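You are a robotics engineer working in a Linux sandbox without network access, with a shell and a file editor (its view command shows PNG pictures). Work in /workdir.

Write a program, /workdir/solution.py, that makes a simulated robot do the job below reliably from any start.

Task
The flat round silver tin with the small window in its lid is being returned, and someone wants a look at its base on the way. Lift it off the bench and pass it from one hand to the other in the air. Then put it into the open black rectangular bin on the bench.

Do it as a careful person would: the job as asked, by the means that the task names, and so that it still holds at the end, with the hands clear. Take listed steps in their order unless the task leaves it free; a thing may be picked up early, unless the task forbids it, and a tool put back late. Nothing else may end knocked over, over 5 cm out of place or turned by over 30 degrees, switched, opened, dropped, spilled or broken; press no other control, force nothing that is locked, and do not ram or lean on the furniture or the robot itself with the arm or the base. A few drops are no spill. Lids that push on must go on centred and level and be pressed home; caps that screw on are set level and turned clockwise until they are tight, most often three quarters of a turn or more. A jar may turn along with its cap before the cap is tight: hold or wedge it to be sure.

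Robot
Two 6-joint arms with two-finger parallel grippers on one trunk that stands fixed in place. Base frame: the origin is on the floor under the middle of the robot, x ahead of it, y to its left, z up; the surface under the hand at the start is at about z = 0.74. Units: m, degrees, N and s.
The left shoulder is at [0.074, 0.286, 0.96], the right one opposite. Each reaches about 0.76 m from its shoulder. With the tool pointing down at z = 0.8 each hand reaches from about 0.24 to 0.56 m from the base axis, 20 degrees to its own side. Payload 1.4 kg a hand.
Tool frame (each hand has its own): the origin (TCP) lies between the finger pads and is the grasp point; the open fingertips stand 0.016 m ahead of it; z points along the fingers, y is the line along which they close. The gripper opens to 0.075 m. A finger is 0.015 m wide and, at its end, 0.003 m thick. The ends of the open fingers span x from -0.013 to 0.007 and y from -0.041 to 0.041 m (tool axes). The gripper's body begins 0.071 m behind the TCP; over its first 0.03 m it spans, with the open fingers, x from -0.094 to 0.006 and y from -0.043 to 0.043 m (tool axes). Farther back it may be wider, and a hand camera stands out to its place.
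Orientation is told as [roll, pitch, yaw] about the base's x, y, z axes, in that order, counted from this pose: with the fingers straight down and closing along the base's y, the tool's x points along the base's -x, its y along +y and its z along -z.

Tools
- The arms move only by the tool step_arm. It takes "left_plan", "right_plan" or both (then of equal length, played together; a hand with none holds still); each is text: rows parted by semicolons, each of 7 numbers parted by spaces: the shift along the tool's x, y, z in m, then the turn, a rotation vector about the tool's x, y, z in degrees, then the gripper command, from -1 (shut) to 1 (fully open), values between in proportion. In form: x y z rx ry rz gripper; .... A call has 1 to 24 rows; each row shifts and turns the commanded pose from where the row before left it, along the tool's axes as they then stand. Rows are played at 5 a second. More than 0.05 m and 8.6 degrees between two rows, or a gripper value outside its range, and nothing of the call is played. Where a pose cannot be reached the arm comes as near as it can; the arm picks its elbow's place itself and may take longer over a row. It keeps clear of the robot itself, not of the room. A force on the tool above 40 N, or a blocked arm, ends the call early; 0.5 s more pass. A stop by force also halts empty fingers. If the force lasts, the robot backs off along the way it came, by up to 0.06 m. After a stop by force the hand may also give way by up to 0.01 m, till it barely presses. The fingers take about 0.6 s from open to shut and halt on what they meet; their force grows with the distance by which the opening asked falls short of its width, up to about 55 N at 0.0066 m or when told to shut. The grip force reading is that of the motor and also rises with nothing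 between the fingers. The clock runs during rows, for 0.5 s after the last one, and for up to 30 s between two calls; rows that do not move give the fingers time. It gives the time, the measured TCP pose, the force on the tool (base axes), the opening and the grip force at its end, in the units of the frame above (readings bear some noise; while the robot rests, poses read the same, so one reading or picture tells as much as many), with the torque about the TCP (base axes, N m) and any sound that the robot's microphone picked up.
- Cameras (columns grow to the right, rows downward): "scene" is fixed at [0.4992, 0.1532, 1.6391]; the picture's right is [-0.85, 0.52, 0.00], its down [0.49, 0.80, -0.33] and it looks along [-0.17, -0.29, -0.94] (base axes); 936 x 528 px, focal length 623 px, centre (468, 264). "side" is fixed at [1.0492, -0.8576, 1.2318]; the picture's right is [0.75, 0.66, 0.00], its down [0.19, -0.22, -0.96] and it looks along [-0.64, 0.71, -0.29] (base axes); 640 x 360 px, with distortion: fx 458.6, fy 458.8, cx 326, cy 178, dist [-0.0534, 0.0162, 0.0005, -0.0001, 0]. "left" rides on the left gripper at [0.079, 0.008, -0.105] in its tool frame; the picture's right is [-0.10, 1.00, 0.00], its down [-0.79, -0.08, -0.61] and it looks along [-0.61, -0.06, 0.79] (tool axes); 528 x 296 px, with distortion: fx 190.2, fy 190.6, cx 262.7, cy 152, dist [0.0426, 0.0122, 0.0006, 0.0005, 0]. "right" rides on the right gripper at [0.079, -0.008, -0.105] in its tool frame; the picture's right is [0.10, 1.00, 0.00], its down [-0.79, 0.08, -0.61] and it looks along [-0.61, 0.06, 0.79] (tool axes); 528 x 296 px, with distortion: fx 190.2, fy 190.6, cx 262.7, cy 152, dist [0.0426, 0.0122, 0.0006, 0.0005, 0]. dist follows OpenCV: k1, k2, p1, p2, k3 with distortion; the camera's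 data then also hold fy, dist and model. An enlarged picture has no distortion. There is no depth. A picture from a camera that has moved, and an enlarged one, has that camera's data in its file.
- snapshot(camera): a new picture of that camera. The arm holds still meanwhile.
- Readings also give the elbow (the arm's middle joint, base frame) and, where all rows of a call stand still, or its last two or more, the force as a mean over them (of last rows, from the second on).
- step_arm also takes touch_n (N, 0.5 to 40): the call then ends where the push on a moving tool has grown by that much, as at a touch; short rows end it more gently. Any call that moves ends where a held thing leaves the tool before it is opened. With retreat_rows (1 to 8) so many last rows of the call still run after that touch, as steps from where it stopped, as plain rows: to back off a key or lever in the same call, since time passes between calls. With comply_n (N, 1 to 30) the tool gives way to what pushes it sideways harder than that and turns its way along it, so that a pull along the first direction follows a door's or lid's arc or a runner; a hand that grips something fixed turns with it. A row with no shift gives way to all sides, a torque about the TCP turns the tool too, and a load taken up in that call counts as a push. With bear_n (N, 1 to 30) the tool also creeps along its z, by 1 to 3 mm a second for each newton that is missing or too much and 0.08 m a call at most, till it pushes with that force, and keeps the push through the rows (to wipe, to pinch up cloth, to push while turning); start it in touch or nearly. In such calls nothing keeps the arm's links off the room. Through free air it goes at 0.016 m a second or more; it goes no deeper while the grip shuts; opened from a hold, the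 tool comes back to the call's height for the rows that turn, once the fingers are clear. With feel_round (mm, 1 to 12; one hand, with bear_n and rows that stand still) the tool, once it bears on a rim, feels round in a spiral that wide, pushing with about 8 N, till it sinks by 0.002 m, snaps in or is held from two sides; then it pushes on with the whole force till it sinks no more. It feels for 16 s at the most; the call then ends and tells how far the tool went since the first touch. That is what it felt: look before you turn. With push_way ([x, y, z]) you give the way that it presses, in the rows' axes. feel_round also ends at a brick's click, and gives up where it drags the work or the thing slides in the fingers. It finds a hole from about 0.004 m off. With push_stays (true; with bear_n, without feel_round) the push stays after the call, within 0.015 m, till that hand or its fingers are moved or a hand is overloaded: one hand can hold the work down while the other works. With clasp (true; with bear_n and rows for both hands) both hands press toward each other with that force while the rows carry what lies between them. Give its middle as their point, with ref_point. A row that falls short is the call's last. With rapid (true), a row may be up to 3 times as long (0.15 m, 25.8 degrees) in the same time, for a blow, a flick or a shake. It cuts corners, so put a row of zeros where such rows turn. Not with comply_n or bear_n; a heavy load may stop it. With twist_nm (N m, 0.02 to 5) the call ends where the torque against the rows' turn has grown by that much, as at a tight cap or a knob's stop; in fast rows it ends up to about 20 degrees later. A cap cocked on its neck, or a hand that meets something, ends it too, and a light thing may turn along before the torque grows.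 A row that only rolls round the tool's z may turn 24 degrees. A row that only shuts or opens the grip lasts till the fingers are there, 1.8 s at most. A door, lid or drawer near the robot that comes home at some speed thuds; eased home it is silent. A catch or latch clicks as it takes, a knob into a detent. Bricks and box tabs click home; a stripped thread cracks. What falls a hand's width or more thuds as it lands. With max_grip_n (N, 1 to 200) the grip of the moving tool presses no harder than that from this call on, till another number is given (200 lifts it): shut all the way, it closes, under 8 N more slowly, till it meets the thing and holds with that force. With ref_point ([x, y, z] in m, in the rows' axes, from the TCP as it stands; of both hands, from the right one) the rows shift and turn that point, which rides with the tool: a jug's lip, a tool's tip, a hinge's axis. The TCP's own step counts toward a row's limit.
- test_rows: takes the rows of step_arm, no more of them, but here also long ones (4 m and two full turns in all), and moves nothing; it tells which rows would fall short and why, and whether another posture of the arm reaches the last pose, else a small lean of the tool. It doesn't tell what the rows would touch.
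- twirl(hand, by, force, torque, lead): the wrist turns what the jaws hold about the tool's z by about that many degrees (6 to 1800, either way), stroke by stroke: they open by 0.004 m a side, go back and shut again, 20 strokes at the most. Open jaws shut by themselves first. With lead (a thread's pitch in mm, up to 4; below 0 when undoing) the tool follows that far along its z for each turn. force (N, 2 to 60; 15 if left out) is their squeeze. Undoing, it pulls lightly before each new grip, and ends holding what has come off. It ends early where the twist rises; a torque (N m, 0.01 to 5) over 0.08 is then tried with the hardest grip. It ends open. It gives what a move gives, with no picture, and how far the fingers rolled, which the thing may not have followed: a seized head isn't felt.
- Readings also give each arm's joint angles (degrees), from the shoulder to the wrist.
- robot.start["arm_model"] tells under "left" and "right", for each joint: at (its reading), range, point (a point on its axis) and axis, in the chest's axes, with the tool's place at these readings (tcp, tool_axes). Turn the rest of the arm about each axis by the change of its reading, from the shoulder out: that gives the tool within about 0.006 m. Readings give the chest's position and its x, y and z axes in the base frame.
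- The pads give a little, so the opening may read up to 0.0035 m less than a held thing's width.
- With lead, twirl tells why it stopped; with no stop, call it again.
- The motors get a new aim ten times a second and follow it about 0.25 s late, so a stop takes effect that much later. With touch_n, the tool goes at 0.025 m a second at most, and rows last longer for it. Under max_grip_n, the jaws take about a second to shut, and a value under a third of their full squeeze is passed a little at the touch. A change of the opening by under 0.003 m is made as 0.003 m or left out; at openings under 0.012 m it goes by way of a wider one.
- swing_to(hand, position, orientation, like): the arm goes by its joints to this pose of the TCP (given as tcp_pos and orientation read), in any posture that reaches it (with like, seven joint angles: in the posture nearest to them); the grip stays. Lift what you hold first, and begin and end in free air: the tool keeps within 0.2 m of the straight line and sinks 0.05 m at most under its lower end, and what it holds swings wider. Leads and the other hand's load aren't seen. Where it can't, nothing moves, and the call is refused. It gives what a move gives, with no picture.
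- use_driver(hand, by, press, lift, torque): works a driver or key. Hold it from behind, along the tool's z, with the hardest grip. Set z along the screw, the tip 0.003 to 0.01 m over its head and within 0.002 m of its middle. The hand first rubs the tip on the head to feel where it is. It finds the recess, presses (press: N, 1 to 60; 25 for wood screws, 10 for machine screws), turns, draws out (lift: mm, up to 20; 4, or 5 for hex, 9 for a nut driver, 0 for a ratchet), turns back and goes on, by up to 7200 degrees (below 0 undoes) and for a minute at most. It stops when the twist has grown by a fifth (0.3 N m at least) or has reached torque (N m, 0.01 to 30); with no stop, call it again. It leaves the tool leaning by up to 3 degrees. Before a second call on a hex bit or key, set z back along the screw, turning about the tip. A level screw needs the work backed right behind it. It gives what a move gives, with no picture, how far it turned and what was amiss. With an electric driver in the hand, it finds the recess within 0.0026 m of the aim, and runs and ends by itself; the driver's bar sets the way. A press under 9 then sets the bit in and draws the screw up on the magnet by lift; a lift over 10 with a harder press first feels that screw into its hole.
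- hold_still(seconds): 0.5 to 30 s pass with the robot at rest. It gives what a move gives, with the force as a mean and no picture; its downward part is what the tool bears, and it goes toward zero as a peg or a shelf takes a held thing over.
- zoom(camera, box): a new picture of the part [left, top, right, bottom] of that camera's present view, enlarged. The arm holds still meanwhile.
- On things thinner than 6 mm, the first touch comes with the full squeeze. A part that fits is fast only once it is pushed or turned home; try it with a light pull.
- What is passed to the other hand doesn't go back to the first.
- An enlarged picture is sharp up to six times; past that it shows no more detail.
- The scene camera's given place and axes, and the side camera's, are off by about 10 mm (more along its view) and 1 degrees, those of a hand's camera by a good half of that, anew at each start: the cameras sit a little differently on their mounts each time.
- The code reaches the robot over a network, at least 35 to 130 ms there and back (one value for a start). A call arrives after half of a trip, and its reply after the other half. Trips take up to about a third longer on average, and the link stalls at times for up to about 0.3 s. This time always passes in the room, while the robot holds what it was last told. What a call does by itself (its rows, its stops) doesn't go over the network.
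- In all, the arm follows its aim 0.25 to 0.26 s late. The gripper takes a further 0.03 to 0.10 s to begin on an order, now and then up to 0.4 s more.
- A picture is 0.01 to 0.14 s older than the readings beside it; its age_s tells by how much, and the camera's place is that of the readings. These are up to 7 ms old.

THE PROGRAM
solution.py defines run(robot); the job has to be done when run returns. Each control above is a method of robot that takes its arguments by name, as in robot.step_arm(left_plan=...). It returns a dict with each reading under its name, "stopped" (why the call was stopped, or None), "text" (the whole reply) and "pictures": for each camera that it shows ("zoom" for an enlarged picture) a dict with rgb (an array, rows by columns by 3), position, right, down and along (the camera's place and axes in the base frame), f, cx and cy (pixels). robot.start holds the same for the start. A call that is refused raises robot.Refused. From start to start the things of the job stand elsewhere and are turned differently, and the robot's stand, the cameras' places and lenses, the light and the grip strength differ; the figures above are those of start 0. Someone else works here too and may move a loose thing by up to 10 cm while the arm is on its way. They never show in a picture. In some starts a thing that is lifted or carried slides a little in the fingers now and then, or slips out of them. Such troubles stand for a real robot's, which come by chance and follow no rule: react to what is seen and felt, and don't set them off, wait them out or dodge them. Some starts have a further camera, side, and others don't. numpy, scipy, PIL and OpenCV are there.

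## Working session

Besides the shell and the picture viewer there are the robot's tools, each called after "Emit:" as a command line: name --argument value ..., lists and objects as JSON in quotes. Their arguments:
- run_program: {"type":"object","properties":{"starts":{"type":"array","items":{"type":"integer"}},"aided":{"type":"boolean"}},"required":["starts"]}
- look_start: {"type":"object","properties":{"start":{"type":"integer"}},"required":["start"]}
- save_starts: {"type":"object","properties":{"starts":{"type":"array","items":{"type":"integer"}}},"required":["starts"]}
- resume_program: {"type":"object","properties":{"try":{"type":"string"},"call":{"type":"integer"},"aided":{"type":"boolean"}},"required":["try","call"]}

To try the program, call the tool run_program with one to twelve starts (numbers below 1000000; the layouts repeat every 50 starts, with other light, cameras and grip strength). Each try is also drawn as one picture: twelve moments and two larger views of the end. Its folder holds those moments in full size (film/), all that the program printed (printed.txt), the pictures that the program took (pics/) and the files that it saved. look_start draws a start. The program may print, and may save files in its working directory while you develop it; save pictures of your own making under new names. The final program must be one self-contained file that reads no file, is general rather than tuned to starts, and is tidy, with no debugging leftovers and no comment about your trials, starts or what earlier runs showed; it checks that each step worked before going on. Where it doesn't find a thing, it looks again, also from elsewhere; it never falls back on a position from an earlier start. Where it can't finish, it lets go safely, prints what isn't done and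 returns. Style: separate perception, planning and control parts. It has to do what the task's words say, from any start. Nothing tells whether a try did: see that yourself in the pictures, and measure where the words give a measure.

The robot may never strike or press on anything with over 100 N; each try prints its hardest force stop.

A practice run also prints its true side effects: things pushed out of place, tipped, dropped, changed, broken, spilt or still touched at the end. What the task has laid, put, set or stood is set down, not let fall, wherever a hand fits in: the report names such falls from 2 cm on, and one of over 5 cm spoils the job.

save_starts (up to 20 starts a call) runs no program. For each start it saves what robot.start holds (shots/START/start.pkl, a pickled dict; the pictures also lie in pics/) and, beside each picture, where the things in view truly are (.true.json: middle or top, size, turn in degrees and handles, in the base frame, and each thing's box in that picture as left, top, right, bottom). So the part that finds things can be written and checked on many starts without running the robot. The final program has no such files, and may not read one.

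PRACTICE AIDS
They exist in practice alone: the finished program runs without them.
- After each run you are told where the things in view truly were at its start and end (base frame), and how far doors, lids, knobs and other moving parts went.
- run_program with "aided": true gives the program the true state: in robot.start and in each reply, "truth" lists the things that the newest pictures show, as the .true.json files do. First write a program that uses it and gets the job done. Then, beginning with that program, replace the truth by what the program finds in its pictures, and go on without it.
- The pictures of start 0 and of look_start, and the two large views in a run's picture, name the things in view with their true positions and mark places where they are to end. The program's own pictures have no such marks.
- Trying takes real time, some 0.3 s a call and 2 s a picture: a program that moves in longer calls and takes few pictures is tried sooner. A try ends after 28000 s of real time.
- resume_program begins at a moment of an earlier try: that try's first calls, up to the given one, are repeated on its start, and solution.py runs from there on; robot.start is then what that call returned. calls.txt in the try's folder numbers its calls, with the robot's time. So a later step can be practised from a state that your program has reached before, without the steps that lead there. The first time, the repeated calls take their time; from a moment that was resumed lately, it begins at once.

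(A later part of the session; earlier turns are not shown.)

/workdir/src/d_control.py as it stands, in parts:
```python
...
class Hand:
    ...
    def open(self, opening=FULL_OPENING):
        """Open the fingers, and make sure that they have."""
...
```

```bash
cd /workdir && ls src && wc -l src/* && cat build.sh && for s in 303 326 329; do echo == $s; cat runs/022_start$s/printed.txt; head -50 runs/022_start$s/calls.txt | tr '\n' ';'; echo; done
```

```text
a_head.py
b_perception.py
c_planning.py
d_control.py
e_job.py
z_dev.py
  103 src/a_head.py
  507 src/b_perception.py
  309 src/c_planning.py
  161 src/d_control.py
  319 src/e_job.py
   64 src/z_dev.py
 1463 total
#!/bin/bash
# build.sh dev|final
cd /workdir
if [ "$1" = dev ]; then cat src/[a-e]_*.py src/z_dev.py > solution.py
else cat src/[a-e]_*.py | grep -v '^\s*note(' > solution.py; fi
python3 -c "import ast;ast.parse(open('solution.py').read())" && wc -l solution.py
== 303
Setback: the tin slipped out of the right hand.
Done: the tin was passed from hand to hand and lies in the bin.
1 1.9 s step_arm;2 4.1 s step_arm;3 4.2 s snapshot;4 8.3 s step_arm;5 8.4 s snapshot;6 10.4 s step_arm;7 10.5 s snapshot;8 11.6 s hold_still;9 12.3 s step_arm;10 12.4 s snapshot;11 14.1 s step_arm;12 15.2 s step_arm;13 16.3 s hold_still;14 17.7 s step_arm;15 19.4 s step_arm;16 21.4 s hold_still;17 22.4 s step_arm;18 24.6 s step_arm;19 24.6 s snapshot;20 27.7 s step_arm;21 27.7 s snapshot;22 29.9 s step_arm;23 30.0 s snapshot;24 31.1 s hold_still;25 31.8 s step_arm;26 32.6 s step_arm;27 32.6 s snapshot;28 34.3 s step_arm;29 35.5 s step_arm;30 36.5 s hold_still;31 37.8 s step_arm;32 39.2 s step_arm;33 39.2 s snapshot;34 40.4 s step_arm;35 44.4 s step_arm;36 46.9 s hold_still;37 48.0 s hold_still;38 51.7 s step_arm;39 51.9 s snapshot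;40 53.2 s hold_still;41 55.6 s step_arm;42 55.6 s snapshot;43 57.5 s step_arm;44 58.7 s step_arm;45 58.7 s snapshot;46 60.1 s step_arm;47 60.2 s snapshot;48 61.7 s step_arm;49 61.8 s snapshot;50 62.9 s step_arm;
== 326
Setback: the tin slipped out of the right hand.
Done: the tin was passed from hand to hand and lies in the bin.
1 1.9 s step_arm;2 3.5 s step_arm;3 3.5 s snapshot;4 7.3 s step_arm;5 7.3 s snapshot;6 8.8 s step_arm;7 10.2 s step_arm;8 10.2 s snapshot;9 11.3 s hold_still;10 12.1 s step_arm;11 12.9 s step_arm;12 13.0 s snapshot;13 14.1 s hold_still;14 14.9 s step_arm;15 15.0 s snapshot;16 16.6 s step_arm;17 17.8 s step_arm;18 18.9 s hold_still;19 20.0 s step_arm;20 22.7 s step_arm;21 23.5 s step_arm;22 25.6 s step_arm;23 25.6 s snapshot;24 29.2 s step_arm;25 29.2 s snapshot;26 30.9 s step_arm;27 32.3 s step_arm;28 33.1 s step_arm;29 33.9 s step_arm;30 33.9 s snapshot;31 35.0 s hold_still;32 35.8 s step_arm;33 36.6 s step_arm;34 36.7 s snapshot;35 38.3 s step_arm;36 39.5 s step_arm;37 40.5 s hold_still;38 41.7 s step_arm;39 43.1 s step_arm;40 43.2 s snapshot;41 44.4 s step_arm;42 48.0 s step_arm;43 50.6 s hold_still;44 51.6 s hold_still;45 54.9 s step_arm;46 54.9 s snapshot;47 56.3 s hold_still;48 58.7 s step_arm;49 58.8 s snapshot;50 60.6 s step_arm;
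== 329
Setback: the tin has moved.
Setback: the tin slipped out of the right hand.
Setback: the tin slipped out of the right hand.
Done: the tin was passed from hand to hand and lies in the bin.
1 2.0 s step_arm;2 4.0 s step_arm;3 4.0 s snapshot;4 7.7 s step_arm;5 7.8 s snapshot;6 9.8 s step_arm;7 10.5 s step_arm;8 11.3 s step_arm;9 11.3 s snapshot;10 12.7 s step_arm;11 14.7 s step_arm;12 14.7 s snapshot;13 18.2 s step_arm;14 18.3 s snapshot;15 19.8 s step_arm;16 21.1 s step_arm;17 21.1 s snapshot;18 22.2 s hold_still;19 23.0 s step_arm;20 23.0 s snapshot;21 24.6 s step_arm;22 25.8 s step_arm;23 26.8 s hold_still;24 28.0 s step_arm;25 31.3 s step_arm;26 33.4 s step_arm;27 33.5 s snapshot;28 36.7 s step_arm;29 36.8 s snapshot;30 38.8 s step_arm;31 39.5 s step_arm;32 39.6 s snapshot;33 40.7 s hold_still;34 40.7 s snapshot;35 42.3 s step_arm;36 43.5 s step_arm;37 44.5 s hold_still;38 46.6 s step_arm;39 47.9 s step_arm;40 50.1 s step_arm;41 50.1 s snapshot;42 53.7 s step_arm;43 53.8 s snapshot;44 55.9 s step_arm;45 56.7 s step_arm;46 57.4 s step_arm;47 58.2 s step_arm;48 58.2 s snapshot;49 59.3 s hold_still;50 60.1 s step_arm;
```

```bash
cd /workdir && sed -n 640,1384p solution.py
```

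```text
        self.zero = self.home - self.signs * self._angles(self.tool.at, self.tool.axes)[0]

    def own(self, pose):
        """This arm's counterpart of a pose that is given for the right arm."""
        return Pose(self.flip @ pose.at, self.flip @ pose.axes @ self.flip)

    def _angles(self, at, axes):
        """Geometric joint angles for tool poses, and the reach that is left over."""
        upper, fore, last = self.links
        axes = axes @ self.skew.T
        wrist = at + axes @ self.wrist_in_tool - self.base
        outward = unit(wrist * [1, 1, 0])
        across = np.cross(UP, outward)
        x, z = axes[..., 0], axes[..., 2]
        pitch = np.arctan2((z * outward).sum(-1), z[..., 2])
        pitch = np.where(pitch < -np.pi / 4, pitch + 2 * np.pi, pitch)
        out = (wrist * outward).sum(-1) - last * np.sin(pitch) - self.shoulder[0]
        rise = wrist[..., 2] - last * np.cos(pitch) - self.shoulder[1]
        span = np.hypot(out, rise)
        elbow = np.arccos(np.clip((span ** 2 - upper ** 2 - fore ** 2) / (2 * upper * fore), -1, 1))
        shoulder = np.arctan2(out, rise) - np.arctan2(fore * np.sin(elbow), upper + fore * np.cos(elbow))
        unrolled = np.cos(pitch)[..., None] * outward - np.sin(pitch)[..., None] * UP
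        angles = [np.arctan2(outward[..., 1], outward[..., 0]), shoulder, elbow, pitch - shoulder - elbow,
                  np.arcsin(np.clip((z * across).sum(-1), -1, 1)),
                  np.arctan2((x * np.cross(z, unrolled)).sum(-1), (x * unrolled).sum(-1))]
        return np.degrees(np.stack(angles, axis=-1)), upper + fore - span

    def joints(self, pose):
        return self.zero + self.signs * self._angles(pose.at, pose.axes)[0]

    def slack(self, at, axes):
        """How far tool poses lie inside the arm's range, in metres; a joint's degree counts 3 mm."""
        angles, reach = self._angles(at, axes)
        joints = self.zero + self.signs * angles
        inside = np.minimum(joints - self.limits[:, 0], self.limits[:, 1] - joints).min(axis=-1)
        return np.minimum(reach, 0.003 * (inside - 1))

    def least_slack(self, poses):
        return self.slack(np.array([pose.at for pose in poses]), np.array([pose.axes for pose in poses])).min()

    def pose(self, joints):
        pose = self.tool.turned(self.skew)
        for pivot, axis, change in reversed(list(zip(self.pivots, self.axes, joints - self.home))):
            rotation = turn_by(axis * change)
            pose = Pose(pivot - rotation @ pivot, rotation) * pose
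        return pose


# ---- Shapes ---------------------------------------------------------------------------

# Slices of a finger, in mm: z, how far its wedge reaches along -x, and its thickness.
FINGER_SLICES = [(16, -6, 3), (6, -14, 5), (-4, -23, 7), (-14, -32, 10), (-24, -41, 14),
                 (-34, -51, 19), (-44, -64, 24), (-54, -93, 28), (-63, -93, 28)]
LOWEST_FINGER_CORNER = np.array([0.0065, 0.0, 0.016])


def hand_points(opening):
    """Points on the surface of a hand, with its wrist and camera, in the tool frame."""
    half = 500 * opening
    points = [(x, side * y, z) for z, far, thick in FINGER_SLICES for side in (1, -1)
              for y in (half, half + thick) for x in np.linspace(far, 7, int((7 - far) / 12) + 2)]
    points += [(x, y, z) for z in (-63, -73, -83) for x in np.linspace(-94, 7, 9) for y in np.linspace(-43, 43, 7)
               if x in (-94, 7) or abs(y) == 43]
    points += [(30 * x - 44, 30 * y, z) for x, y, _ in spokes(10) for z in range(-95, -190, -15)]
    points += [(-94, y, -104) for y in (-18, 0, 18)]
    points += [(x, 0, -113) for x in range(-8, 80, 12)]
    points += [(88 + x, y, z - 115) for x, z in ((14, 2), (2, -14), (-14, -2), (-2, 14)) for y in (-19, 0, 19)]
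    return np.array(points) / 1000


OPEN_HAND = hand_points(FULL_OPENING)


def beyond_walls(points):
    """How far points in the bin's frame lie outside the middle of its walls, seen from above."""
    beyond = np.abs(points[..., :2]) - (BIN_HALF - BIN_WALL / 2)
    return np.linalg.norm(np.maximum(beyond, 0), axis=-1) + np.minimum(beyond.max(axis=-1), 0)


def wall_distance(points):
    """Distance from points in the bin's frame to its walls."""
    return np.hypot(beyond_walls(points), np.maximum(points[..., 2] - BIN_HEIGHT, 0)) - BIN_WALL / 2


def lies_in(bin_pose, point):
    return bool(beyond_walls(bin_pose.inward(point)) < 0)


def rim_grip(tilt):
    """The tool in the tin's frame, gripping across it from above and leaning back by `tilt`."""
    axes = turn("y", -tilt) @ POINTING_DOWN
    lowest = (OPEN_HAND @ axes[2]).min()
    return Pose(np.array([-axes[0] @ LOWEST_FINGER_CORNER, 0.0, 0.005 - TIN_HEIGHT / 2 - lowest]), axes)


def face_grip(heading, hand_up):
    """The tool in the tin's frame, gripping lid and base; its y points up or down as `hand_up` is 1 or -1."""
    ahead = turn("z", heading)[:, 0]
    axes = np.stack([np.cross(hand_up * UP, ahead), hand_up * UP, ahead], axis=1)
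    return Pose(axes @ [0.003, 0.0, -0.017], axes)


def shortfall(value, wanted):
    return np.maximum(wanted - value, 0)


def cheapest(options):
    return best_of([(-cost, choice) for cost, choice in options])


# ---- Picking up -----------------------------------------------------------------------

TRUNK_FRONT = 0.15
CAMERA_IN_TOOL = np.array([0.079, 0.0, -0.105])
# A steep hand leaves no room for the other one; a flat hand's camera keeps its fingers off the bench.
TILT_COSTS = np.array([(0, 25), (15, 6), (25, 1), (35, 0), (45, 1), (52.5, 4), (55, 7), (57.5, 13)]).T


@dataclass
class Pick:
    """A way to take the tin off the bench: the heading of the approach and the hand's tilt."""

    heading: float
    tilt: float

    def grip(self, tin_at):
        return upright(*tin_at, self.heading) * rim_grip(self.tilt)

    def hover(self, tin_at):
        """Just short of the grip, with the fingers above the lid and the camera high enough to see it."""
        grip = self.grip(tin_at)
        rise = max(0.028, tin_at[2] + 0.072 - grip.outward(CAMERA_IN_TOOL)[2])
        return grip.shifted(turn("z", self.heading) @ [-0.032, 0.0, rise])

    def overlook(self, tin_at):
        """Above all that stands near, with the tin and its surroundings in the camera's sight."""
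        tilt = min(self.tilt, 40)
        axes = turn("yz", [-tilt, self.heading]) @ POINTING_DOWN
        camera = tin_at + 0.26 * turn("yz", [-tilt - 17, self.heading]) @ UP
        return Pose(camera - axes @ CAMERA_IN_TOOL, axes)


def plan_pick(arm, tin_at, bin_pose, clutter, rough=False):
    """The reachable pick that keeps clear of the bin, the clutter and the robot, or None.

    Where the places are only `rough`, a pick that just fails is good enough to go and look.
    """
    doubt = 0.04 if rough else 0.0
    radial = bearing(tin_at - arm.base)
    near = cKDTree(clutter) if len(clutter) else None
    options = []
    for swing, tilt in grid(np.arange(-80, 81, 10), np.arange(0, 57.6, 2.5)):
        pick = Pick(radial + swing, tilt)
        grip, hover, overlook = pick.grip(tin_at), pick.hover(tin_at), pick.overlook(tin_at)
        stations = [grip, grip.toward(hover, 0.5), hover, hover.toward(overlook, 0.4), overlook]
        slack = arm.least_slack(stations)
        if slack < -0.004 - doubt or arm.least_slack([overlook]) < -doubt / 4:
            continue
        points = np.vstack([station.outward(OPEN_HAND) for station in stations])
        room = min(points[:, 0].min() - TRUNK_FRONT, wall_distance(bin_pose.inward(points)).min())
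        if room < 0.002 - doubt:
            continue
        leeway = 1.0 if near is None else near.query(points[points[:, 2] < tin_at[2] + 0.04])[0].min()
        cost = (np.interp(tilt, *TILT_COSTS) + 0.04 * abs(swing) + 400 * shortfall(slack, 0.015)
                + 300 * shortfall(room, 0.03) + 2000 * shortfall(room, 0.012)
                + 200 * shortfall(leeway, 0.025) + 1000 * shortfall(leeway, 0.012))
        options.append((cost, pick))
    return cheapest(options)


# ---- Showing and passing; poses are given for the right arm, or with it as the giver ---

REST = Pose(np.array([0.33, -0.33, 0.98]), turn("y", -15) @ POINTING_DOWN)
LOOKOUTS = [REST, Pose(np.array([0.42, -0.14, 0.98]), REST.axes)]
SHOWING_PLACE = np.array([0.50, -0.18, 0.97])
RECEIVING_GRIP = face_grip(195, -1)
IN_LINE = 0.09


def plan_showing(arm, held):
    """A tool pose that turns the held tin's base out to the room."""
    options = []
    for heading, spin in grid(np.arange(-30, 31, 15), np.arange(60, 301, 15)):
        tool = arm.own(Pose(SHOWING_PLACE, turn("zyz", [spin, -90, heading]))) * held.inverse()
        options.append((1000 * shortfall(arm.least_slack([tool]), 0.045) + 0.2 * abs(heading) + 0.02 * spin, tool))
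    return cheapest(options)


@dataclass
class Receiving:
    """The taking hand's way to a tin that the other hand holds by its rim."""

    tin: Pose
    in_tin: Pose

    def grip(self, short=0.0):
        grip = self.tin * self.in_tin
        return grip.shifted(-short * grip.axes[:, 2])

    def overlook(self):
        """From above and well back, where the camera sees the lid."""
        lid_side = np.sign(self.in_tin.axes[2, 1])
        raised = self.grip().turned(turn("x", 25 * lid_side))
        return raised.shifted(raised.axes @ [0.0, 0.055 * lid_side, -0.145])


def plan_passing(giver, taker, held, bin_pose):
    """Where to pass the tin: in easy reach of both arms and, if that can be, not over the bin."""
    options = []
    for x, y, yaw in grid([0.38, 0.42, 0.46], [-0.17, -0.13, -0.09, -0.05], [60, 70, 80, 90]):
        way = Receiving(giver.own(Pose(np.array([x, y, 0.93]), turn("yz", [-20, yaw]))), giver.own(RECEIVING_GRIP))
        slack = min(giver.least_slack([way.tin * held.inverse()]),
                    taker.least_slack([way.overlook(), way.grip(IN_LINE), way.grip()]))
        aside = beyond_walls(bin_pose.inward(way.tin.at))
        options.append((300 * shortfall(slack, 0.045) + 40 * shortfall(aside, 0.07) + 0.01 * abs(yaw - 80) - y, way))
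    return cheapest(options)


# ---- Laying down ----------------------------------------------------------------------

LOOKING_DISTANCE = 0.17
RIM_DISTANCE = 0.09
BIN_SPOTS = grid(np.arange(-0.04, 0.041, 0.005), np.arange(-0.072, 0.073, 0.008), [BIN_FLOOR])


@dataclass
class Placing:
    """A way to set the tin down: the tool in the bin's frame at the touch, and its way in and out."""

    tool: Pose
    way_out: np.ndarray
    opening: float

    def station(self, bin_pose, distance):
        return bin_pose * self.tool.shifted(distance * self.way_out)


def resting_height(slant):
    """Height of the tin's middle when it stands on its edge, `slant` degrees from lying flat."""
    return TIN_RADIUS * np.sin(np.radians(slant)) + TIN_HEIGHT / 2 * np.cos(np.radians(slant))


def plan_placing(arm, bin_pose, spots, held, grip_width, present):
    """The reachable way to one of the `spots` (in the bin's frame) that is clear of the walls, or None.

    It leaves the tin as flat as it can, and of like ways it takes the one nearest to the `present`
    tool pose. The hand stays on the robot's side of the bin's far edge, where tall things may stand.
    """
    opening = min(grip_width + 0.03, FULL_OPENING)
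    body = np.vstack([hand_points(opening), tin_hull(held)])
    radial = bearing(bin_pose.at - arm.base)
    far_edge = bin_pose.outward(BIN_CORNERS)[:, 0].max()
    options = []
    for swing, tilt, roll in grid(np.arange(-70, 71, 10), np.arange(0, 56, 5), [-90, 0, 90]):
        world_axes = turn("z", radial + swing) @ turn("y", -tilt) @ POINTING_DOWN @ turn("z", roll)
        slant = angle_between(world_axes @ held.axes[:, 2], UP)
        if slant > 62:
            continue
        axes = bin_pose.axes.T @ world_axes
        way_out = unit(UP - axes[:, 2])
        ats = spots + resting_height(slant) * UP - axes @ held.at
        slack = np.min([arm.slack(bin_pose.outward(ats + distance * way_out),
                                  np.broadcast_to(world_axes, (len(ats), 3, 3)))
                        for distance in (0, RIM_DISTANCE, LOOKING_DISTANCE)], axis=0)
        ats, slack = ats[slack > 0.002], slack[slack > 0.002]
        if len(ats) == 0:
            continue
        points = np.vstack([body @ axes.T + distance * way_out for distance in (0, 0.015, 0.03, 0.05)])
        room = wall_distance(ats[:, None] + points[points[:, 2] + ats[0, 2] < BIN_HEIGHT + 0.03]).min(axis=1)
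        behind = far_edge - bin_pose.outward(ats + 0.05 * way_out)[:, 0] - (body @ world_axes.T)[:, 0].max()
        costs = (0.06 * slant + 0.012 * abs(swing) + 0.005 * present.gap_to(Pose(present.at, world_axes))[1]
                 + 300 * shortfall(slack, 0.018) + 150 * shortfall(room, 0.022) + 500 * shortfall(room, 0.012)
                 + 100 * shortfall(behind, 0.04) * (far_edge > 0.6))
        best = int(costs.argmin())
        options.append((costs[best], Placing(Pose(ats[best], axes), way_out, opening)))
    return cheapest(options)


# ======================================================================================
# Control
# ======================================================================================

ROWS_PER_CALL = 24
ROW_SHIFT = 0.04
ROW_TURN = 7.5
WRIST_PLAY = 3.0
CORRECTION = 0.01
GRIP_FORCE = 35
CLEAR_HEIGHT = BENCH_Z + BIN_HEIGHT + 0.07


class Setback(Exception):
    """A step did not work out, but may on another attempt."""


class Impasse(Exception):
    """The job can't be finished."""


def evenly_along(path, pace):
    """Poses along `path` (a function of 0 to 1) that lie one row apart at this share of full speed."""
    shares = np.linspace(0, 1, 25)
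    poses = [path(share) for share in shares]
    gaps = np.array([a.gap_to(b) for a, b in zip(poses, poses[1:])])
    rows = np.r_[0, np.cumsum((gaps / [ROW_SHIFT, ROW_TURN]).max(axis=1) / pace + 1e-9)]
    marks = np.linspace(0, rows[-1], int(rows[-1]) + 2)
    return [path(share) for share in np.interp(marks, rows, shares)]


class Hand:
    """One arm with its gripper and camera. `held` is the tin's pose in the tool frame, or None."""

    def __init__(self, robot, side):
        self.robot, self.side = robot, side
        self.arm = Kinematics(robot.start, side)
        self.asked_opening = FULL_OPENING
        self.held = None
        self.held_width = 0.0
        self._take_readings(robot.start)
        picture = robot.start["pictures"][side]
        self.told_mount = self.reading.inverse() * camera_pose(picture)
        self.mount = find_mount(picture, self.told_mount, self.opening)

    @property
    def pose(self):
        return self.reading.turned(self.arm.skew)

    def _take_readings(self, reply):
        self.reading = Pose(np.array(reply[f"{self.side}_tcp_pos"]),
                            turn("xyz", reply[f"{self.side}_orientation"]) @ POINTING_DOWN)
        self.opening = reply[f"{self.side}_grip_width"]
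        if self.held is not None and self.opening < 0.6 * self.held_width:
            self.held = None
< truncated lines 334-407 >
...  if self.opening > opening - 0.004:
                return
        raise Setback(f"the {self.side} hand doesn't open")

    def grasp(self, held, width):
        """Shut the fingers on the tin, which should then be this wide and sit about as in `held`."""
        self.asked_opening = 0.0
        self._play([self.pose] * 2, max_grip_n=GRIP_FORCE)
        self.wait(0.5)
        if not -0.0055 < self.opening - width < 0.003:
            self.open()
            raise Setback(f"the {self.side} hand missed the tin")
        self.held, self.held_width = Pose(held.at * [1, 0, 1], held.axes), self.opening

    def look(self):
        """A picture from the hand's camera; it also tells anew how a held tin sits."""
        picture = self.robot.snapshot(camera=self.side)["pictures"][self.side]
        self.reading = camera_pose(picture) * self.told_mount.inverse()
        view = View(picture, self.pose * self.mount)
        view.hide_gripper(self.pose, self.opening)
        if self.held is not None:
            self.held = find_held_tin(view, self.pose, self.held) or self.held
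            view.hide(tin_hull(self.pose * self.held))
        return view

    def level_by(self, seen):
        """Learn the tool's skew from a thing that truly stands level; tell where that thing then is."""
        in_tool = self.pose.inverse() * seen
        self.arm.skew = self.reading.axes.T @ turn_between(seen.axes[:, 2], UP) @ self.pose.axes
        return self.pose * in_tool


# ======================================================================================
# The job
# ======================================================================================

ATTEMPTS = 12
# A hand camera that is some degrees off its reading sees the bench this much higher or lower.
SEEMING_HEIGHTS = (-0.03, -0.015, 0.0, 0.015, 0.03)


class Job:
    """The steps in their order. After a setback it goes on from wherever the tin then is."""

    def __init__(self, robot):
        self.robot = robot
        self.hands = [Hand(robot, side) for side in ("right", "left")]
        self.bin = None
        self.free_spots = []
        self.dead_ends = []
        self.lid_up = True
        self.lifted = self.shown = self.placed = False
        self.taker = None

    @property
    def holder(self):
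        return next((hand for hand in self.hands if hand.held is not None), None)

    def do(self):
        if self.persist(self.carry_on, ATTEMPTS):
            print("Done: the tin was passed from hand to hand and lies in the bin.")
        else:
            self.persist(self.draw_back, 3)
            self.tell_what_is_left()

    def persist(self, work, attempts):
        """Take the work up again after each setback; tell whether it got done."""
        for _ in range(attempts):
            try:
                work()
                return True
            except (Setback, self.robot.Refused) as setback:
                print(f"Setback: {setback}.")
            except Impasse as impasse:
                print(f"Can't go on: {impasse}.")
                break
        return False

    def carry_on(self):
        if self.holder is None:
            tin_at = self.survey()
            self.placed = self.taker is not None and lies_in(self.bin, tin_at)
            if not self.placed:
                self.pick_up(tin_at)
        if not self.placed:
            if not self.shown:
                self.show_base()
            if self.taker is None:
                self.pass_over()
            self.put_in_bin()
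        self.park()

    def park(self):
        for hand in self.hands:
            hand.park()

    # ---- Looking --------------------------------------------------------------------

    def views(self):
        """Pictures of the bench from one place after another, each with how far it may be out of level."""
        self.park()
        for camera in ("scene", "side"):
            if camera in self.robot.start["pictures"]:
                picture = self.robot.snapshot(camera=camera)["pictures"][camera]
                yield View(picture, camera_pose(picture)), FIXED_CAMERA_SLANT
        for hand in self.hands:
            for lookout in LOOKOUTS:
                hand.travel(hand.arm.own(lookout))
                yield hand.look(), HAND_CAMERA_SLANT
            hand.park()

    def spot_tin(self, view, places, slant):
        """The tin lying flat near one of these places, or None. Once handled, it may lie on its lid."""
        for lid_up in (True, False) if self.lifted else (True,):
            tin = find_tin(view, places, slant, lid_up)
            if tin:
                self.lid_up = lid_up
                return tin
        return None

    def survey(self):
        """Find the bin and, unless a hand holds it, the tin; tell roughly where the tin lies."""
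        places = bench_places(0.005, TIN_HEIGHT / 2)
        for dead_end in self.dead_ends:
            places = places[np.linalg.norm(places - dead_end, axis=1) > 0.06]
        bin_pose = tin_at = None
        for view, slant in self.views():
            seen = bin_pose is None and find_bin(view, view.near(bench_places(0.01, 0.0)), slant)
            if seen:
                self.bin = bin_pose = upright(*on_bench(view, seen.at, 0.0), bearing(seen.axes[:, 0]))
            if self.holder is None and tin_at is None:
                seen = self.spot_tin(view, view.near(places), slant)
                tin_at = on_bench(view, seen.at, TIN_HEIGHT / 2) if seen else None
            if bin_pose and (self.holder or tin_at is not None):
                return tin_at
        raise Impasse("no tin is to be seen lying within reach" if bin_pose else "the bin is nowhere to be seen")

    def dead_end(self, place, why):
        """A setback after which the tin is no longer sought at this place."""
        self.dead_ends.append(place)
        return Setback(why)

    # ---- Picking up -----------------------------------------------------------------

    def choose_hand(self, tin_at):
        """A hand that reaches the tin, with its way to it. Once passed, the tin stays with the taker."""
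        def detour(hand):
            return np.linalg.norm(tin_at - hand.arm.base) - np.linalg.norm(self.bin.at - hand.arm.base)

        for hand in [self.taker] if self.taker else sorted(self.hands, key=detour):
            pick = plan_pick(hand.arm, tin_at, self.bin, [], rough=True)
            if pick:
                return hand, pick
        raise self.dead_end(tin_at, "what looks like the tin lies out of reach")

    def size_up(self, hand, pick, rough):
        """From the overlook, or else from beside it, tell where the tin truly lies and how to take it."""
        for aside in ([0.0, 0.0, 0.0], [-0.02, 0.05, 0.03], [-0.02, -0.05, 0.03]):
            hand.travel(pick.overlook(rough).shifted(turn("z", pick.heading) @ aside))
            view = hand.look()
            seen = self.spot_tin(view, places_near(rough, 0.13, 0.005, SEEMING_HEIGHTS), HAND_CAMERA_SLANT)
            if seen:
                break
        else:
            raise self.dead_end(rough, "the tin is not where it was seen")
        clutter = seen.inward(find_clutter(view, seen))
        tin = hand.level_by(seen)
        if np.linalg.norm(tin.at - rough) < 0.05:
            self.bin = self.bin.shifted(tin.at - rough)
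        pick = plan_pick(hand.arm, tin.at, self.bin, tin.outward(clutter))
        if pick is None:
            raise Setback("there is no way to the tin")
        return tin.at, pick

    def line_up(self, hand, pick, tin_at):
        """Hover before the tin till two looks agree on where it lies; tell where that is."""
        for glance in range(4):
            hand.settle(pick.hover(tin_at), 0.003, 0.7)
            seen = find_tin(hand.look(), places_near(tin_at, 0.02, 0.004), HAND_CAMERA_SLANT, self.lid_up)
            if seen is None or np.linalg.norm(seen.at - tin_at) > 0.02:
                break
            before, tin_at = tin_at, hand.level_by(seen).at
            if glance > 0 and np.linalg.norm(tin_at - before) < 0.003:
                return tin_at
            hand.wait(0.5)
        raise Setback("the tin has moved")

    def pick_up(self, rough):
        hand, pick = self.choose_hand(rough)
        for other in self.hands:
            if other is not hand:
                other.park()
        tin_at, pick = self.size_up(hand, pick, rough)
        hand.travel(pick.overlook(tin_at))
        tin_at = self.line_up(hand, pick, tin_at)
        hand.settle(pick.grip(tin_at), 0.004, 0.25, corrections=5)
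        hand.grasp(hand.pose.inverse() * upright(*tin_at, pick.heading), 2 * TIN_RADIUS)
        self.lifted = True
        self.free_spots = [tin_at * [1, 1, 0] + UP * BENCH_Z]
        hand.slide(hand.pose.shifted(0.04 * UP), 0.5)
        hand.slide(pick.overlook(tin_at), 0.7)
        hand.look()

    # ---- Showing and passing --------------------------------------------------------

    def show_base(self):
        hand = self.holder
        hand.rise()
        if self.lid_up:
            hand.travel(plan_showing(hand.arm, hand.held))
        hand.wait(2.0)
        self.shown = True

    def receive(self, giver, taker, way):
        """Bring the taking hand to the tin, looking again on the way, and shut it there."""
        taker.travel(way.overlook())
        seen = find_offered_tin(taker.look(), way.tin, giver.held, 0.04)
        if seen:
            # From afar, the taker's skew spoils its view along the lid as much as the readings are off.
            way.tin = Pose(way.tin.outward(way.tin.inward(seen.at) * [0.5, 0.5, 1.0]), way.tin.axes)
        taker.slide(way.grip(IN_LINE))
        try:
            for short, reach, pace in ((0.045, 0.03, 0.4), (0.015, 0.02, 0.4), (0.003, 0.015, 0.25)):
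                taker.settle(way.grip(short), 0.006, pace)
                way.tin = find_offered_tin(taker.look(), way.tin, giver.held, reach) or way.tin
            taker.settle(way.grip(), 0.003, 0.25)
            taker.grasp(Pose(taker.pose.inward(way.tin.at), way.in_tin.axes.T), TIN_HEIGHT)
        except Setback:
            taker.open()
            taker.slide(way.grip(IN_LINE), 0.5)
            raise

    def pass_over(self):
        giver = self.holder
        taker = next(hand for hand in self.hands if hand is not giver)
        taker.park()
        giver.wait(0.5)
        way = plan_passing(giver.arm, taker.arm, giver.held, self.bin)
        giver.travel(way.tin * giver.held.inverse())
        giver.look()
        giver.wait(0.5)
        way.tin = giver.pose * giver.held
        self.free_spots.append(way.tin.at * [1, 1, 0] + UP * BENCH_Z)
        self.receive(giver, taker, way)
        self.taker = taker
        away = (giver.pose * giver.held).axes @ [-0.06, 0.0, 0.04]
        giver.open()
        giver.slide(giver.pose.shifted(away), 0.5)
        giver.park()
        taker.wait(0.5)
        taker.look()

    # ---- Putting down ---------------------------------------------------------------

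    def plan_way_down(self, hand, spots):
        placing = plan_placing(hand.arm, self.bin, spots, hand.held, hand.opening, hand.pose)
        if placing is None:
            raise Setback("there is no way to set the tin down")
        return placing

    def spot_bin(self, view):
        """The bin in a hand camera's view: about where it was last seen, else farther off, else None."""
        yaw = bearing(self.bin.axes[:, 0])
        for reach, yaws in ((0.05, np.arange(-8, 9, 4)), (0.13, np.arange(-45, 46, 7.5))):
            seen = find_bin(view, places_near(self.bin.at, reach, 0.01), HAND_CAMERA_SLANT, yaw + yaws)
            if seen:
                return seen
        return None

    def sight_bin(self, hand):
        """From over the bin, or else from higher up, learn where it stands as this hand sees it."""
        self.bin = self.bin.shifted((BENCH_Z - self.bin.at[2]) * UP)
        hand.travel(self.plan_way_down(hand, BIN_SPOTS).station(self.bin, LOOKING_DISTANCE))
        seen = self.spot_bin(hand.look())
        if seen is None:
            hand.slide(hand.pose.shifted(np.array([-0.02, 0.0, 0.06])))
            seen = self.spot_bin(hand.look())
        if seen is None:
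            self.survey()
            raise Setback("the bin was not where it had been seen")
        self.bin = hand.level_by(seen)

    def follow_bin(self, hand):
        """Blend what the hand sees of the bin from close by, which may be too little, into what is known."""
        seen = self.spot_bin(hand.look())
        if seen is None:
            return
        seen = hand.level_by(seen)
        if self.bin.gap_to(seen)[0] > 0.03:
            self.bin = seen
            raise Setback("the bin has moved")
        self.bin = self.bin.toward(seen, 0.45)

    def set_down(self, hand, placing, doubt):
        """Lower the tin onto ground whose height is in `doubt` by so much, let it go and draw the hand out."""
        hand.settle(placing.station(self.bin, RIM_DISTANCE), 0.003, 0.7)
        hand.settle(placing.station(self.bin, 0.03), 0.005, 0.35, corrections=2)
        overreach = hand.settle(placing.station(self.bin, 0).shifted(-0.004 * UP), doubt, 0.15, corrections=1)
        hand.slide(hand.pose.shifted(-0.6 * overreach), 0.5)
        hand.open(placing.opening)
        hand.slide(placing.station(self.bin, 0.05), 0.2)
        hand.slide(placing.station(self.bin, LOOKING_DISTANCE), 0.6)

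    def put_in_bin(self):
        hand = self.holder
        hand.rise()
        self.sight_bin(hand)
        placing = self.plan_way_down(hand, BIN_SPOTS)
        hand.travel(placing.station(self.bin, LOOKING_DISTANCE))
        for distance in (RIM_DISTANCE + 0.03, RIM_DISTANCE):
            hand.settle(placing.station(self.bin, distance), 0.005, 0.7)
            self.follow_bin(hand)
        self.set_down(hand, placing, 0.008)
        view = hand.look()
        bin_pose = self.spot_bin(view)
        tin = bin_pose and self.spot_tin(view, bin_pose.outward(BIN_SPOTS + UP * TIN_HEIGHT / 2), HAND_CAMERA_SLANT)
        if tin is None or not lies_in(bin_pose, tin.at):
            raise Setback("the tin is not yet seen in the bin")
        self.placed = True

    def draw_back(self):
        """Lay a held tin on a free part of the bench, and take the hands away."""
        self.park()
        hand = self.holder
        if hand:
            placing = self.plan_way_down(hand, self.bin.inward(self.free_spots))
            hand.travel(placing.station(self.bin, LOOKING_DISTANCE))
            self.set_down(hand, placing, 0.022)
            hand.park()

    def tell_what_is_left(self):
        steps = {"lifting the tin": self.lifted, "showing its base": self.shown,
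                 "passing it to the other hand": self.taker is not None,
                 "putting it in the bin": self.placed, "letting it go": self.holder is None}
        print("Not done:", ", ".join(step for step, done in steps.items() if not done) or "drawing the hands back")


def run(robot):
    Job(robot).do()
```

```bash
cd /workdir && sed -n 965,1052p solution.py
```

```text
        return self.reading.turned(self.arm.skew)

    def _take_readings(self, reply):
        self.reading = Pose(np.array(reply[f"{self.side}_tcp_pos"]),
                            turn("xyz", reply[f"{self.side}_orientation"]) @ POINTING_DOWN)
        self.opening = reply[f"{self.side}_grip_width"]
        if self.held is not None and self.opening < 0.6 * self.held_width:
            self.held = None
            raise Setback(f"the tin slipped out of the {self.side} hand")

    def _play(self, poses, **limits):
        """Lead the tool from the first of these poses through the others."""
        poses = [pose.turned(self.arm.skew.T) for pose in poses]
        grip = 2 * self.asked_opening / FULL_OPENING - 1
        rows = [" ".join(f"{value:.5f}" for value in (*step.at, *turn_vector(step.axes), grip))
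                for step in (a.inverse() * b for a, b in zip(poses, poses[1:]))]
        for first in range(0, len(rows), ROWS_PER_CALL):
            plan = "; ".join(rows[first:first + ROWS_PER_CALL])
            reply = self.robot.step_arm(**{f"{self.side}_plan": plan}, **limits)
            self._take_readings(reply)
            if reply["stopped"]:
                self.wait(1.5)
                raise Setback(f"the {self.side} arm {reply['stopped']}")

    def wait(self, seconds):
        self._take_readings(self.robot.hold_still(seconds=seconds))

    def slide(self, goal, pace=1.0):
        """Move in a straight line."""
        start = self.pose
        self._play(evenly_along(lambda share: start.toward(goal, share), pace))

    def settle(self, goal, within, pace=1.0, corrections=3):
        """Slide to `goal`, and make up for what the soft joints fall short unless something is in the way.

        Corrections are short, since stuck joints come loose with a jump, and leave out small turns.
        Tells how far the command has got ahead of the tool.
        """
        distance, angle = self.pose.gap_to(goal)
        overreach = np.zeros(3)
        for longest in [np.inf] + [CORRECTION] * corrections:
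            if distance < within and angle < WRIST_PLAY:
                break
            aim = self.pose.toward(goal, 1.0 if distance < longest else longest / distance).at
            self.slide(Pose(aim, goal.axes if angle > WRIST_PLAY else self.pose.axes), pace)
            distance, angle = self.pose.gap_to(goal)
            overreach += aim - self.pose.at
            if distance > 0.035:
                break
        if distance > within + 0.01 or angle > 10:
            raise Setback(f"the {self.side} hand can't get to where it is needed")
        return overreach

    def travel(self, goal, within=0.02):
        """Move through free air with all joints turning evenly, which keeps them in range."""
        distance, angle = self.pose.gap_to(goal)
        if distance > within or angle > 5:
            start, end = self.arm.joints(self.pose), self.arm.joints(goal)
            self._play(evenly_along(lambda share: self.arm.pose(start + share * (end - start)), 1.0))
        distance, angle = self.pose.gap_to(goal)
        if distance > within or angle > 5:
            self.settle(goal, within)

    def rise(self):
        """Go straight up till the hand, with what it holds, is well above what stands on the bench."""
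        body = OPEN_HAND if self.held is None else np.vstack([OPEN_HAND, tin_hull(self.held)])
        missing = CLEAR_HEIGHT - self.pose.outward(body)[:, 2].min()
        if missing > 0.015:
            self.slide(self.pose.shifted(missing * UP), 0.7)

    def park(self):
        self.rise()
        if self.held is None:
            self.asked_opening = FULL_OPENING
        self.travel(self.arm.own(REST), 0.03)

    def open(self, opening=FULL_OPENING):
        """Open the fingers, and make sure that they have."""
        self.held, self.asked_opening = None, opening
        for _ in range(3):
            self._play([self.pose] * 2)
            if self.opening > opening - 0.004:
                return
        raise Setback(f"the {self.side} hand doesn't open")

    def grasp(self, held, width):
        """Shut the fingers on the tin, which should then be this wide and sit about as in `held`."""
        self.asked_opening = 0.0
```

```bash
cd /workdir && cat src/z_dev.py; cat mont.py | head -40; python3 - <<'E'
from PIL import Image
import glob
d='runs/022_start348/'
ims=[Image.open(d+'pics/%s_left.png'%n) for n in ('058','062','065','075','079','081')]
W,H=ims[0].size
m=Image.new('RGB',(W*3,H*2))
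for i,im in enumerate(ims): m.paste(im,((i%3)*W,(i//3)*H))
m.save('viz/h348.png')
ims=[Image.open(f) for f in sorted(glob.glob(d+'film/*.png'))[7:11]]
W,H=ims[0].size
print(W,H)
m=Image.new('RGB',(W*2,H*2))
for i,im in enumerate(ims): m.paste(im,((i%2)*W,(i//2)*H))
m.save('viz/f348.png')
E
```

```text
# ---- development only ----
import pickle as _pickle, time as _time, traceback as _tb
np.set_printoptions(precision=1, suppress=True, linewidth=200)
_LOG = []
_TRUTH = {}

def _fmt(v):
    if isinstance(v, Pose):
        return "(%s z%s yaw %.0f)" % (v.at * 1000, v.axes[:, 2] * 57.3, bearing(v.axes[:, 0]))
    if isinstance(v, Sighting):
        return "%s sight %.2f fit %.2f" % (_fmt(v.pose), v.in_sight, v.fitting)
    if isinstance(v, Hand):
        return "%s skew %s" % (_fmt(v.pose), turn_vector(v.arm.skew))
    if isinstance(v, np.ndarray):
        return str(v * 1000)
    if isinstance(v, float):
        return "%.4f" % v
    return str(v)

_TEXT, _NOTES = [], []
def _say(*a): _TEXT.append(" ".join(str(x) for x in a))
def _plain(v):
    if isinstance(v, Pose): return (v.at, v.axes)
    if isinstance(v, Sighting): return (v.pose.at, v.pose.axes, v.in_sight, v.fitting)
    if isinstance(v, Hand): return dict(side=v.side, reading=_plain(v.reading), skew=v.arm.skew, mount=_plain(v.mount), opening=v.opening, held=_plain(v.held))
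    if isinstance(v, (np.ndarray, float, int, str, bool, type(None))): return v
    return str(v)

def note(what, **values):
    _NOTES.append((len(_LOG) - 1, what, {k: _plain(v) for k, v in values.items()}))
    if what != "look" and not what.endswith("?"): _say("##", what, " ".join("%s=%s" % (k, _fmt(v)) for k, v in values.items()))

class _Proxy:
    def __init__(self, robot):
        self._robot, self.start, self.Refused = robot, robot.start, robot.Refused
        _LOG.append(("start", {}, robot.start))
    def __getattr__(self, name):
        def call(**kw):
            reply = getattr(self._robot, name)(**kw)
            _LOG.append((name, kw, reply))
            n = len(_LOG) - 1
            if name in ("step_arm", "hold_still"):
                side = "left" if "left_plan" in kw else "right"
                odd = {k: v for k, v in reply.items() if not k.startswith(("left_", "right_", "chest", "left joints", "right joints")) and k not in ("text", "t", "pictures", "truth") and v}
                _say("%3d t%5.1f %s %s rows %d %s at %s F %s w %.1f/%.1f q %s %s" % (n, reply["t"], name[:4], side[0], kw.get(side + "_plan", "").count(";") + 1,
                      {k: v for k, v in kw.items() if "plan" not in k} or "", np.array(reply[side + "_tcp_pos"]) * 1000, reply[side + "_wrist_force"],
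                      reply["left_grip_width"] * 1000, reply["right_grip_width"] * 1000, np.round(reply[side + "_joint angles"]).astype(int)[[0, 1, 3, 4, 5, 6]], odd or ""))
            else:
                t = [x for x in reply.get("truth", []) if x["name"] in ("desiccant tin", "returns bin")] if isinstance(reply.get("truth"), list) else []
                _say("%3d %s %s" % (n, name, kw), " ".join("%s %s yaw %s tilt %s" % (x["name"][-3:], x["centre"], x["yaw"], x["tilt"]) for x in t))
            return reply
        return call

_run = run
def run(robot):
    try:
        _run(_Proxy(robot))
    except Exception:
        print(_tb.format_exc())
    open("dev.txt", "w").write("\n".join(_TEXT) + "\n")
    _pickle.dump(_NOTES, open("notes.pkl", "wb"))
    _pickle.dump(_LOG, open("log.pkl", "wb"))
import sys,pickle,cv2,numpy as np
cam=sys.argv[1]; ids=[int(x) for x in sys.argv[3:]]
ims=[]
for i in ids:
    s=pickle.load(open(f'shots/{i}/start.pkl','rb'))
    im=s['pictures'][cam]['rgb'][:,:,::-1].copy()
    if cam=='scene': im=cv2.resize(im,(702,396),interpolation=cv2.INTER_AREA)
    cv2.putText(im,str(i),(5,25),0,0.9,(0,255,255),2)
    ims.append(im)
n=3 if cam!='scene' else 3
while len(ims)%n: ims.append(ims[0]*0)
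cv2.imwrite(sys.argv[2],np.vstack([np.hstack(ims[k:k+n]) for k in range(0,len(ims),n)]))
640 400
```

View /workdir/viz/h348.png

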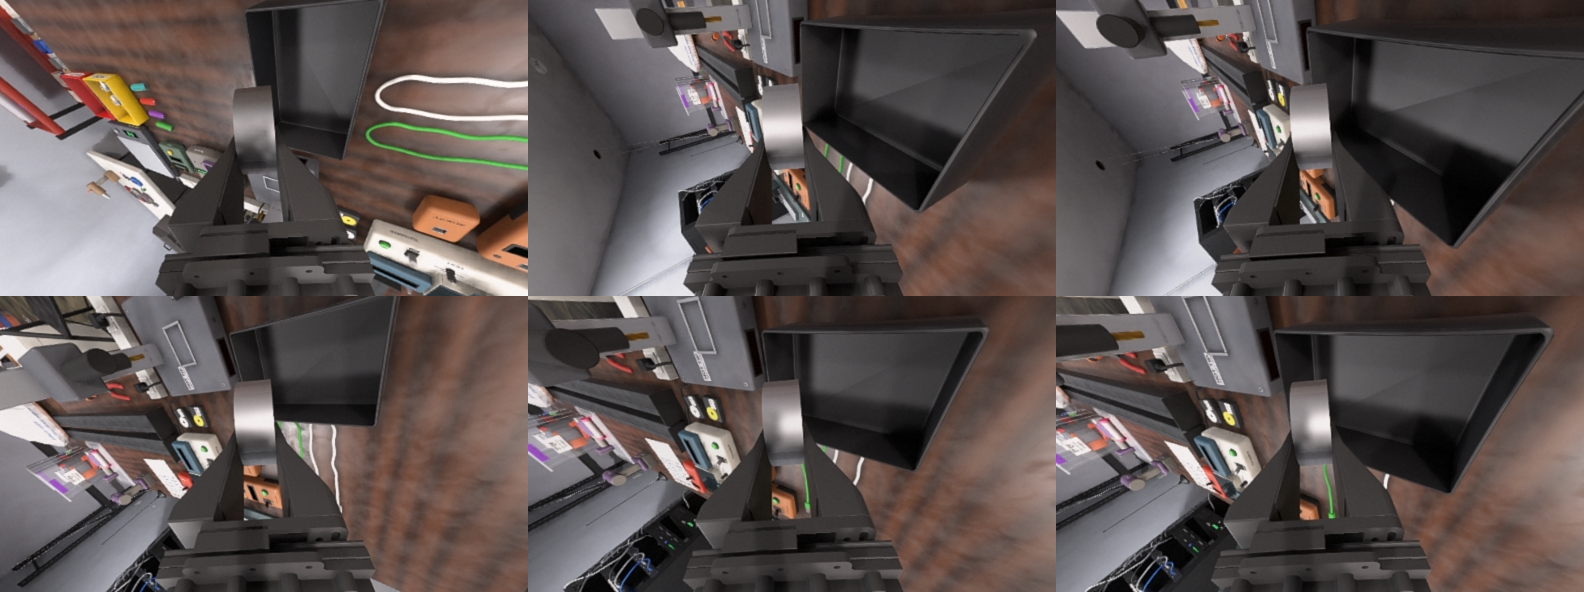

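View /workdir/viz/f348.png

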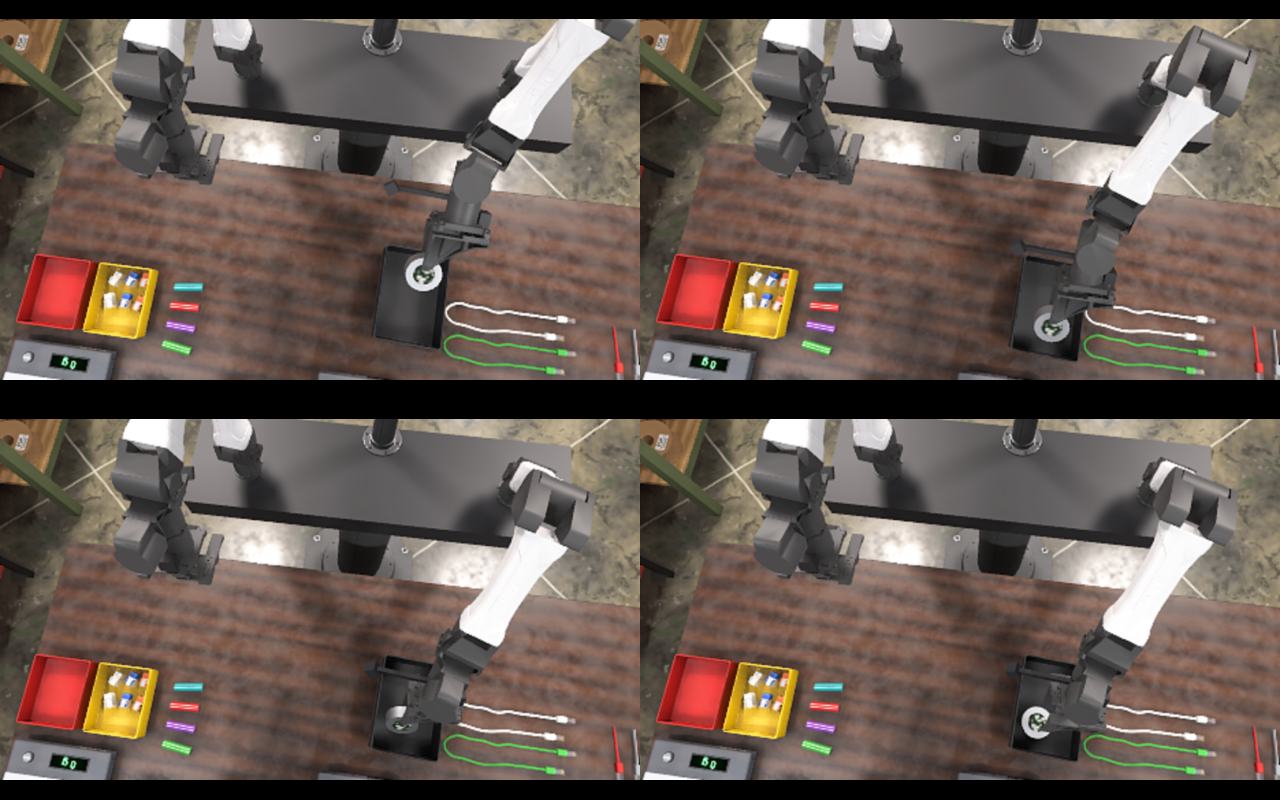

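```bash
cd /workdir && cp solution.py final_v1.py && cp -r src src_bak022 && ./build.sh dev && cat dv.sh && grep -n "note(" src/*.py | head -40
```

```text
1463 solution.py
#!/bin/bash
# dv.sh run from-pattern count
sed -n "/$2/,\$p" runs/$1/dev.txt | grep -v "seen bin\|## survey" | sed 's/{.camera.: //; s/ bin \[.*//; s/  */ /g; s/ was=.*tin=/ tin=/; s/ expected=.*//' | cut -c1-${4:-140} | head -$3
src/b_perception.py:290:        note("tin?", fit=fit, likeness=likeness, window=with_window)
src/b_perception.py:350:        note("body?", score=score, fit=fit)
src/b_perception.py:378:    note("held", held=seen and tool.inverse() * seen, was=held, tin=seen)
src/b_perception.py:502:        note("bin?", fit=fit, likeness=likeness)
src/d_control.py:150:        note("look", hand=self)
src/e_job.py:43:                note("SETBACK", why=setback)
src/e_job.py:105:            note("survey", bin=bin_pose, tin=tin_at, lid_up=self.lid_up)
src/e_job.py:143:        note("size up", hand=hand, tin=tin, bin=self.bin, clutter=len(clutter), pick=pick, lid_up=self.lid_up)
src/e_job.py:156:            note("line up", hand=hand, tin=tin_at)
src/e_job.py:217:        note("passing", tin=way.tin)
src/e_job.py:234:        note("placing", tool=self.bin * placing.tool, held=hand.held)
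src/e_job.py:258:        note("follow bin", hand=hand, bin=self.bin)
src/e_job.py:266:        note("follow bin", hand=hand, seen=seen, bin=self.bin)
src/e_job.py:277:        note("down", gap=hand.pose.at - placing.station(self.bin, 0).at, overreach=overreach)
src/e_job.py:296:        note("check", tin=tin)
src/z_dev.py:31:def note(what, **values):
```

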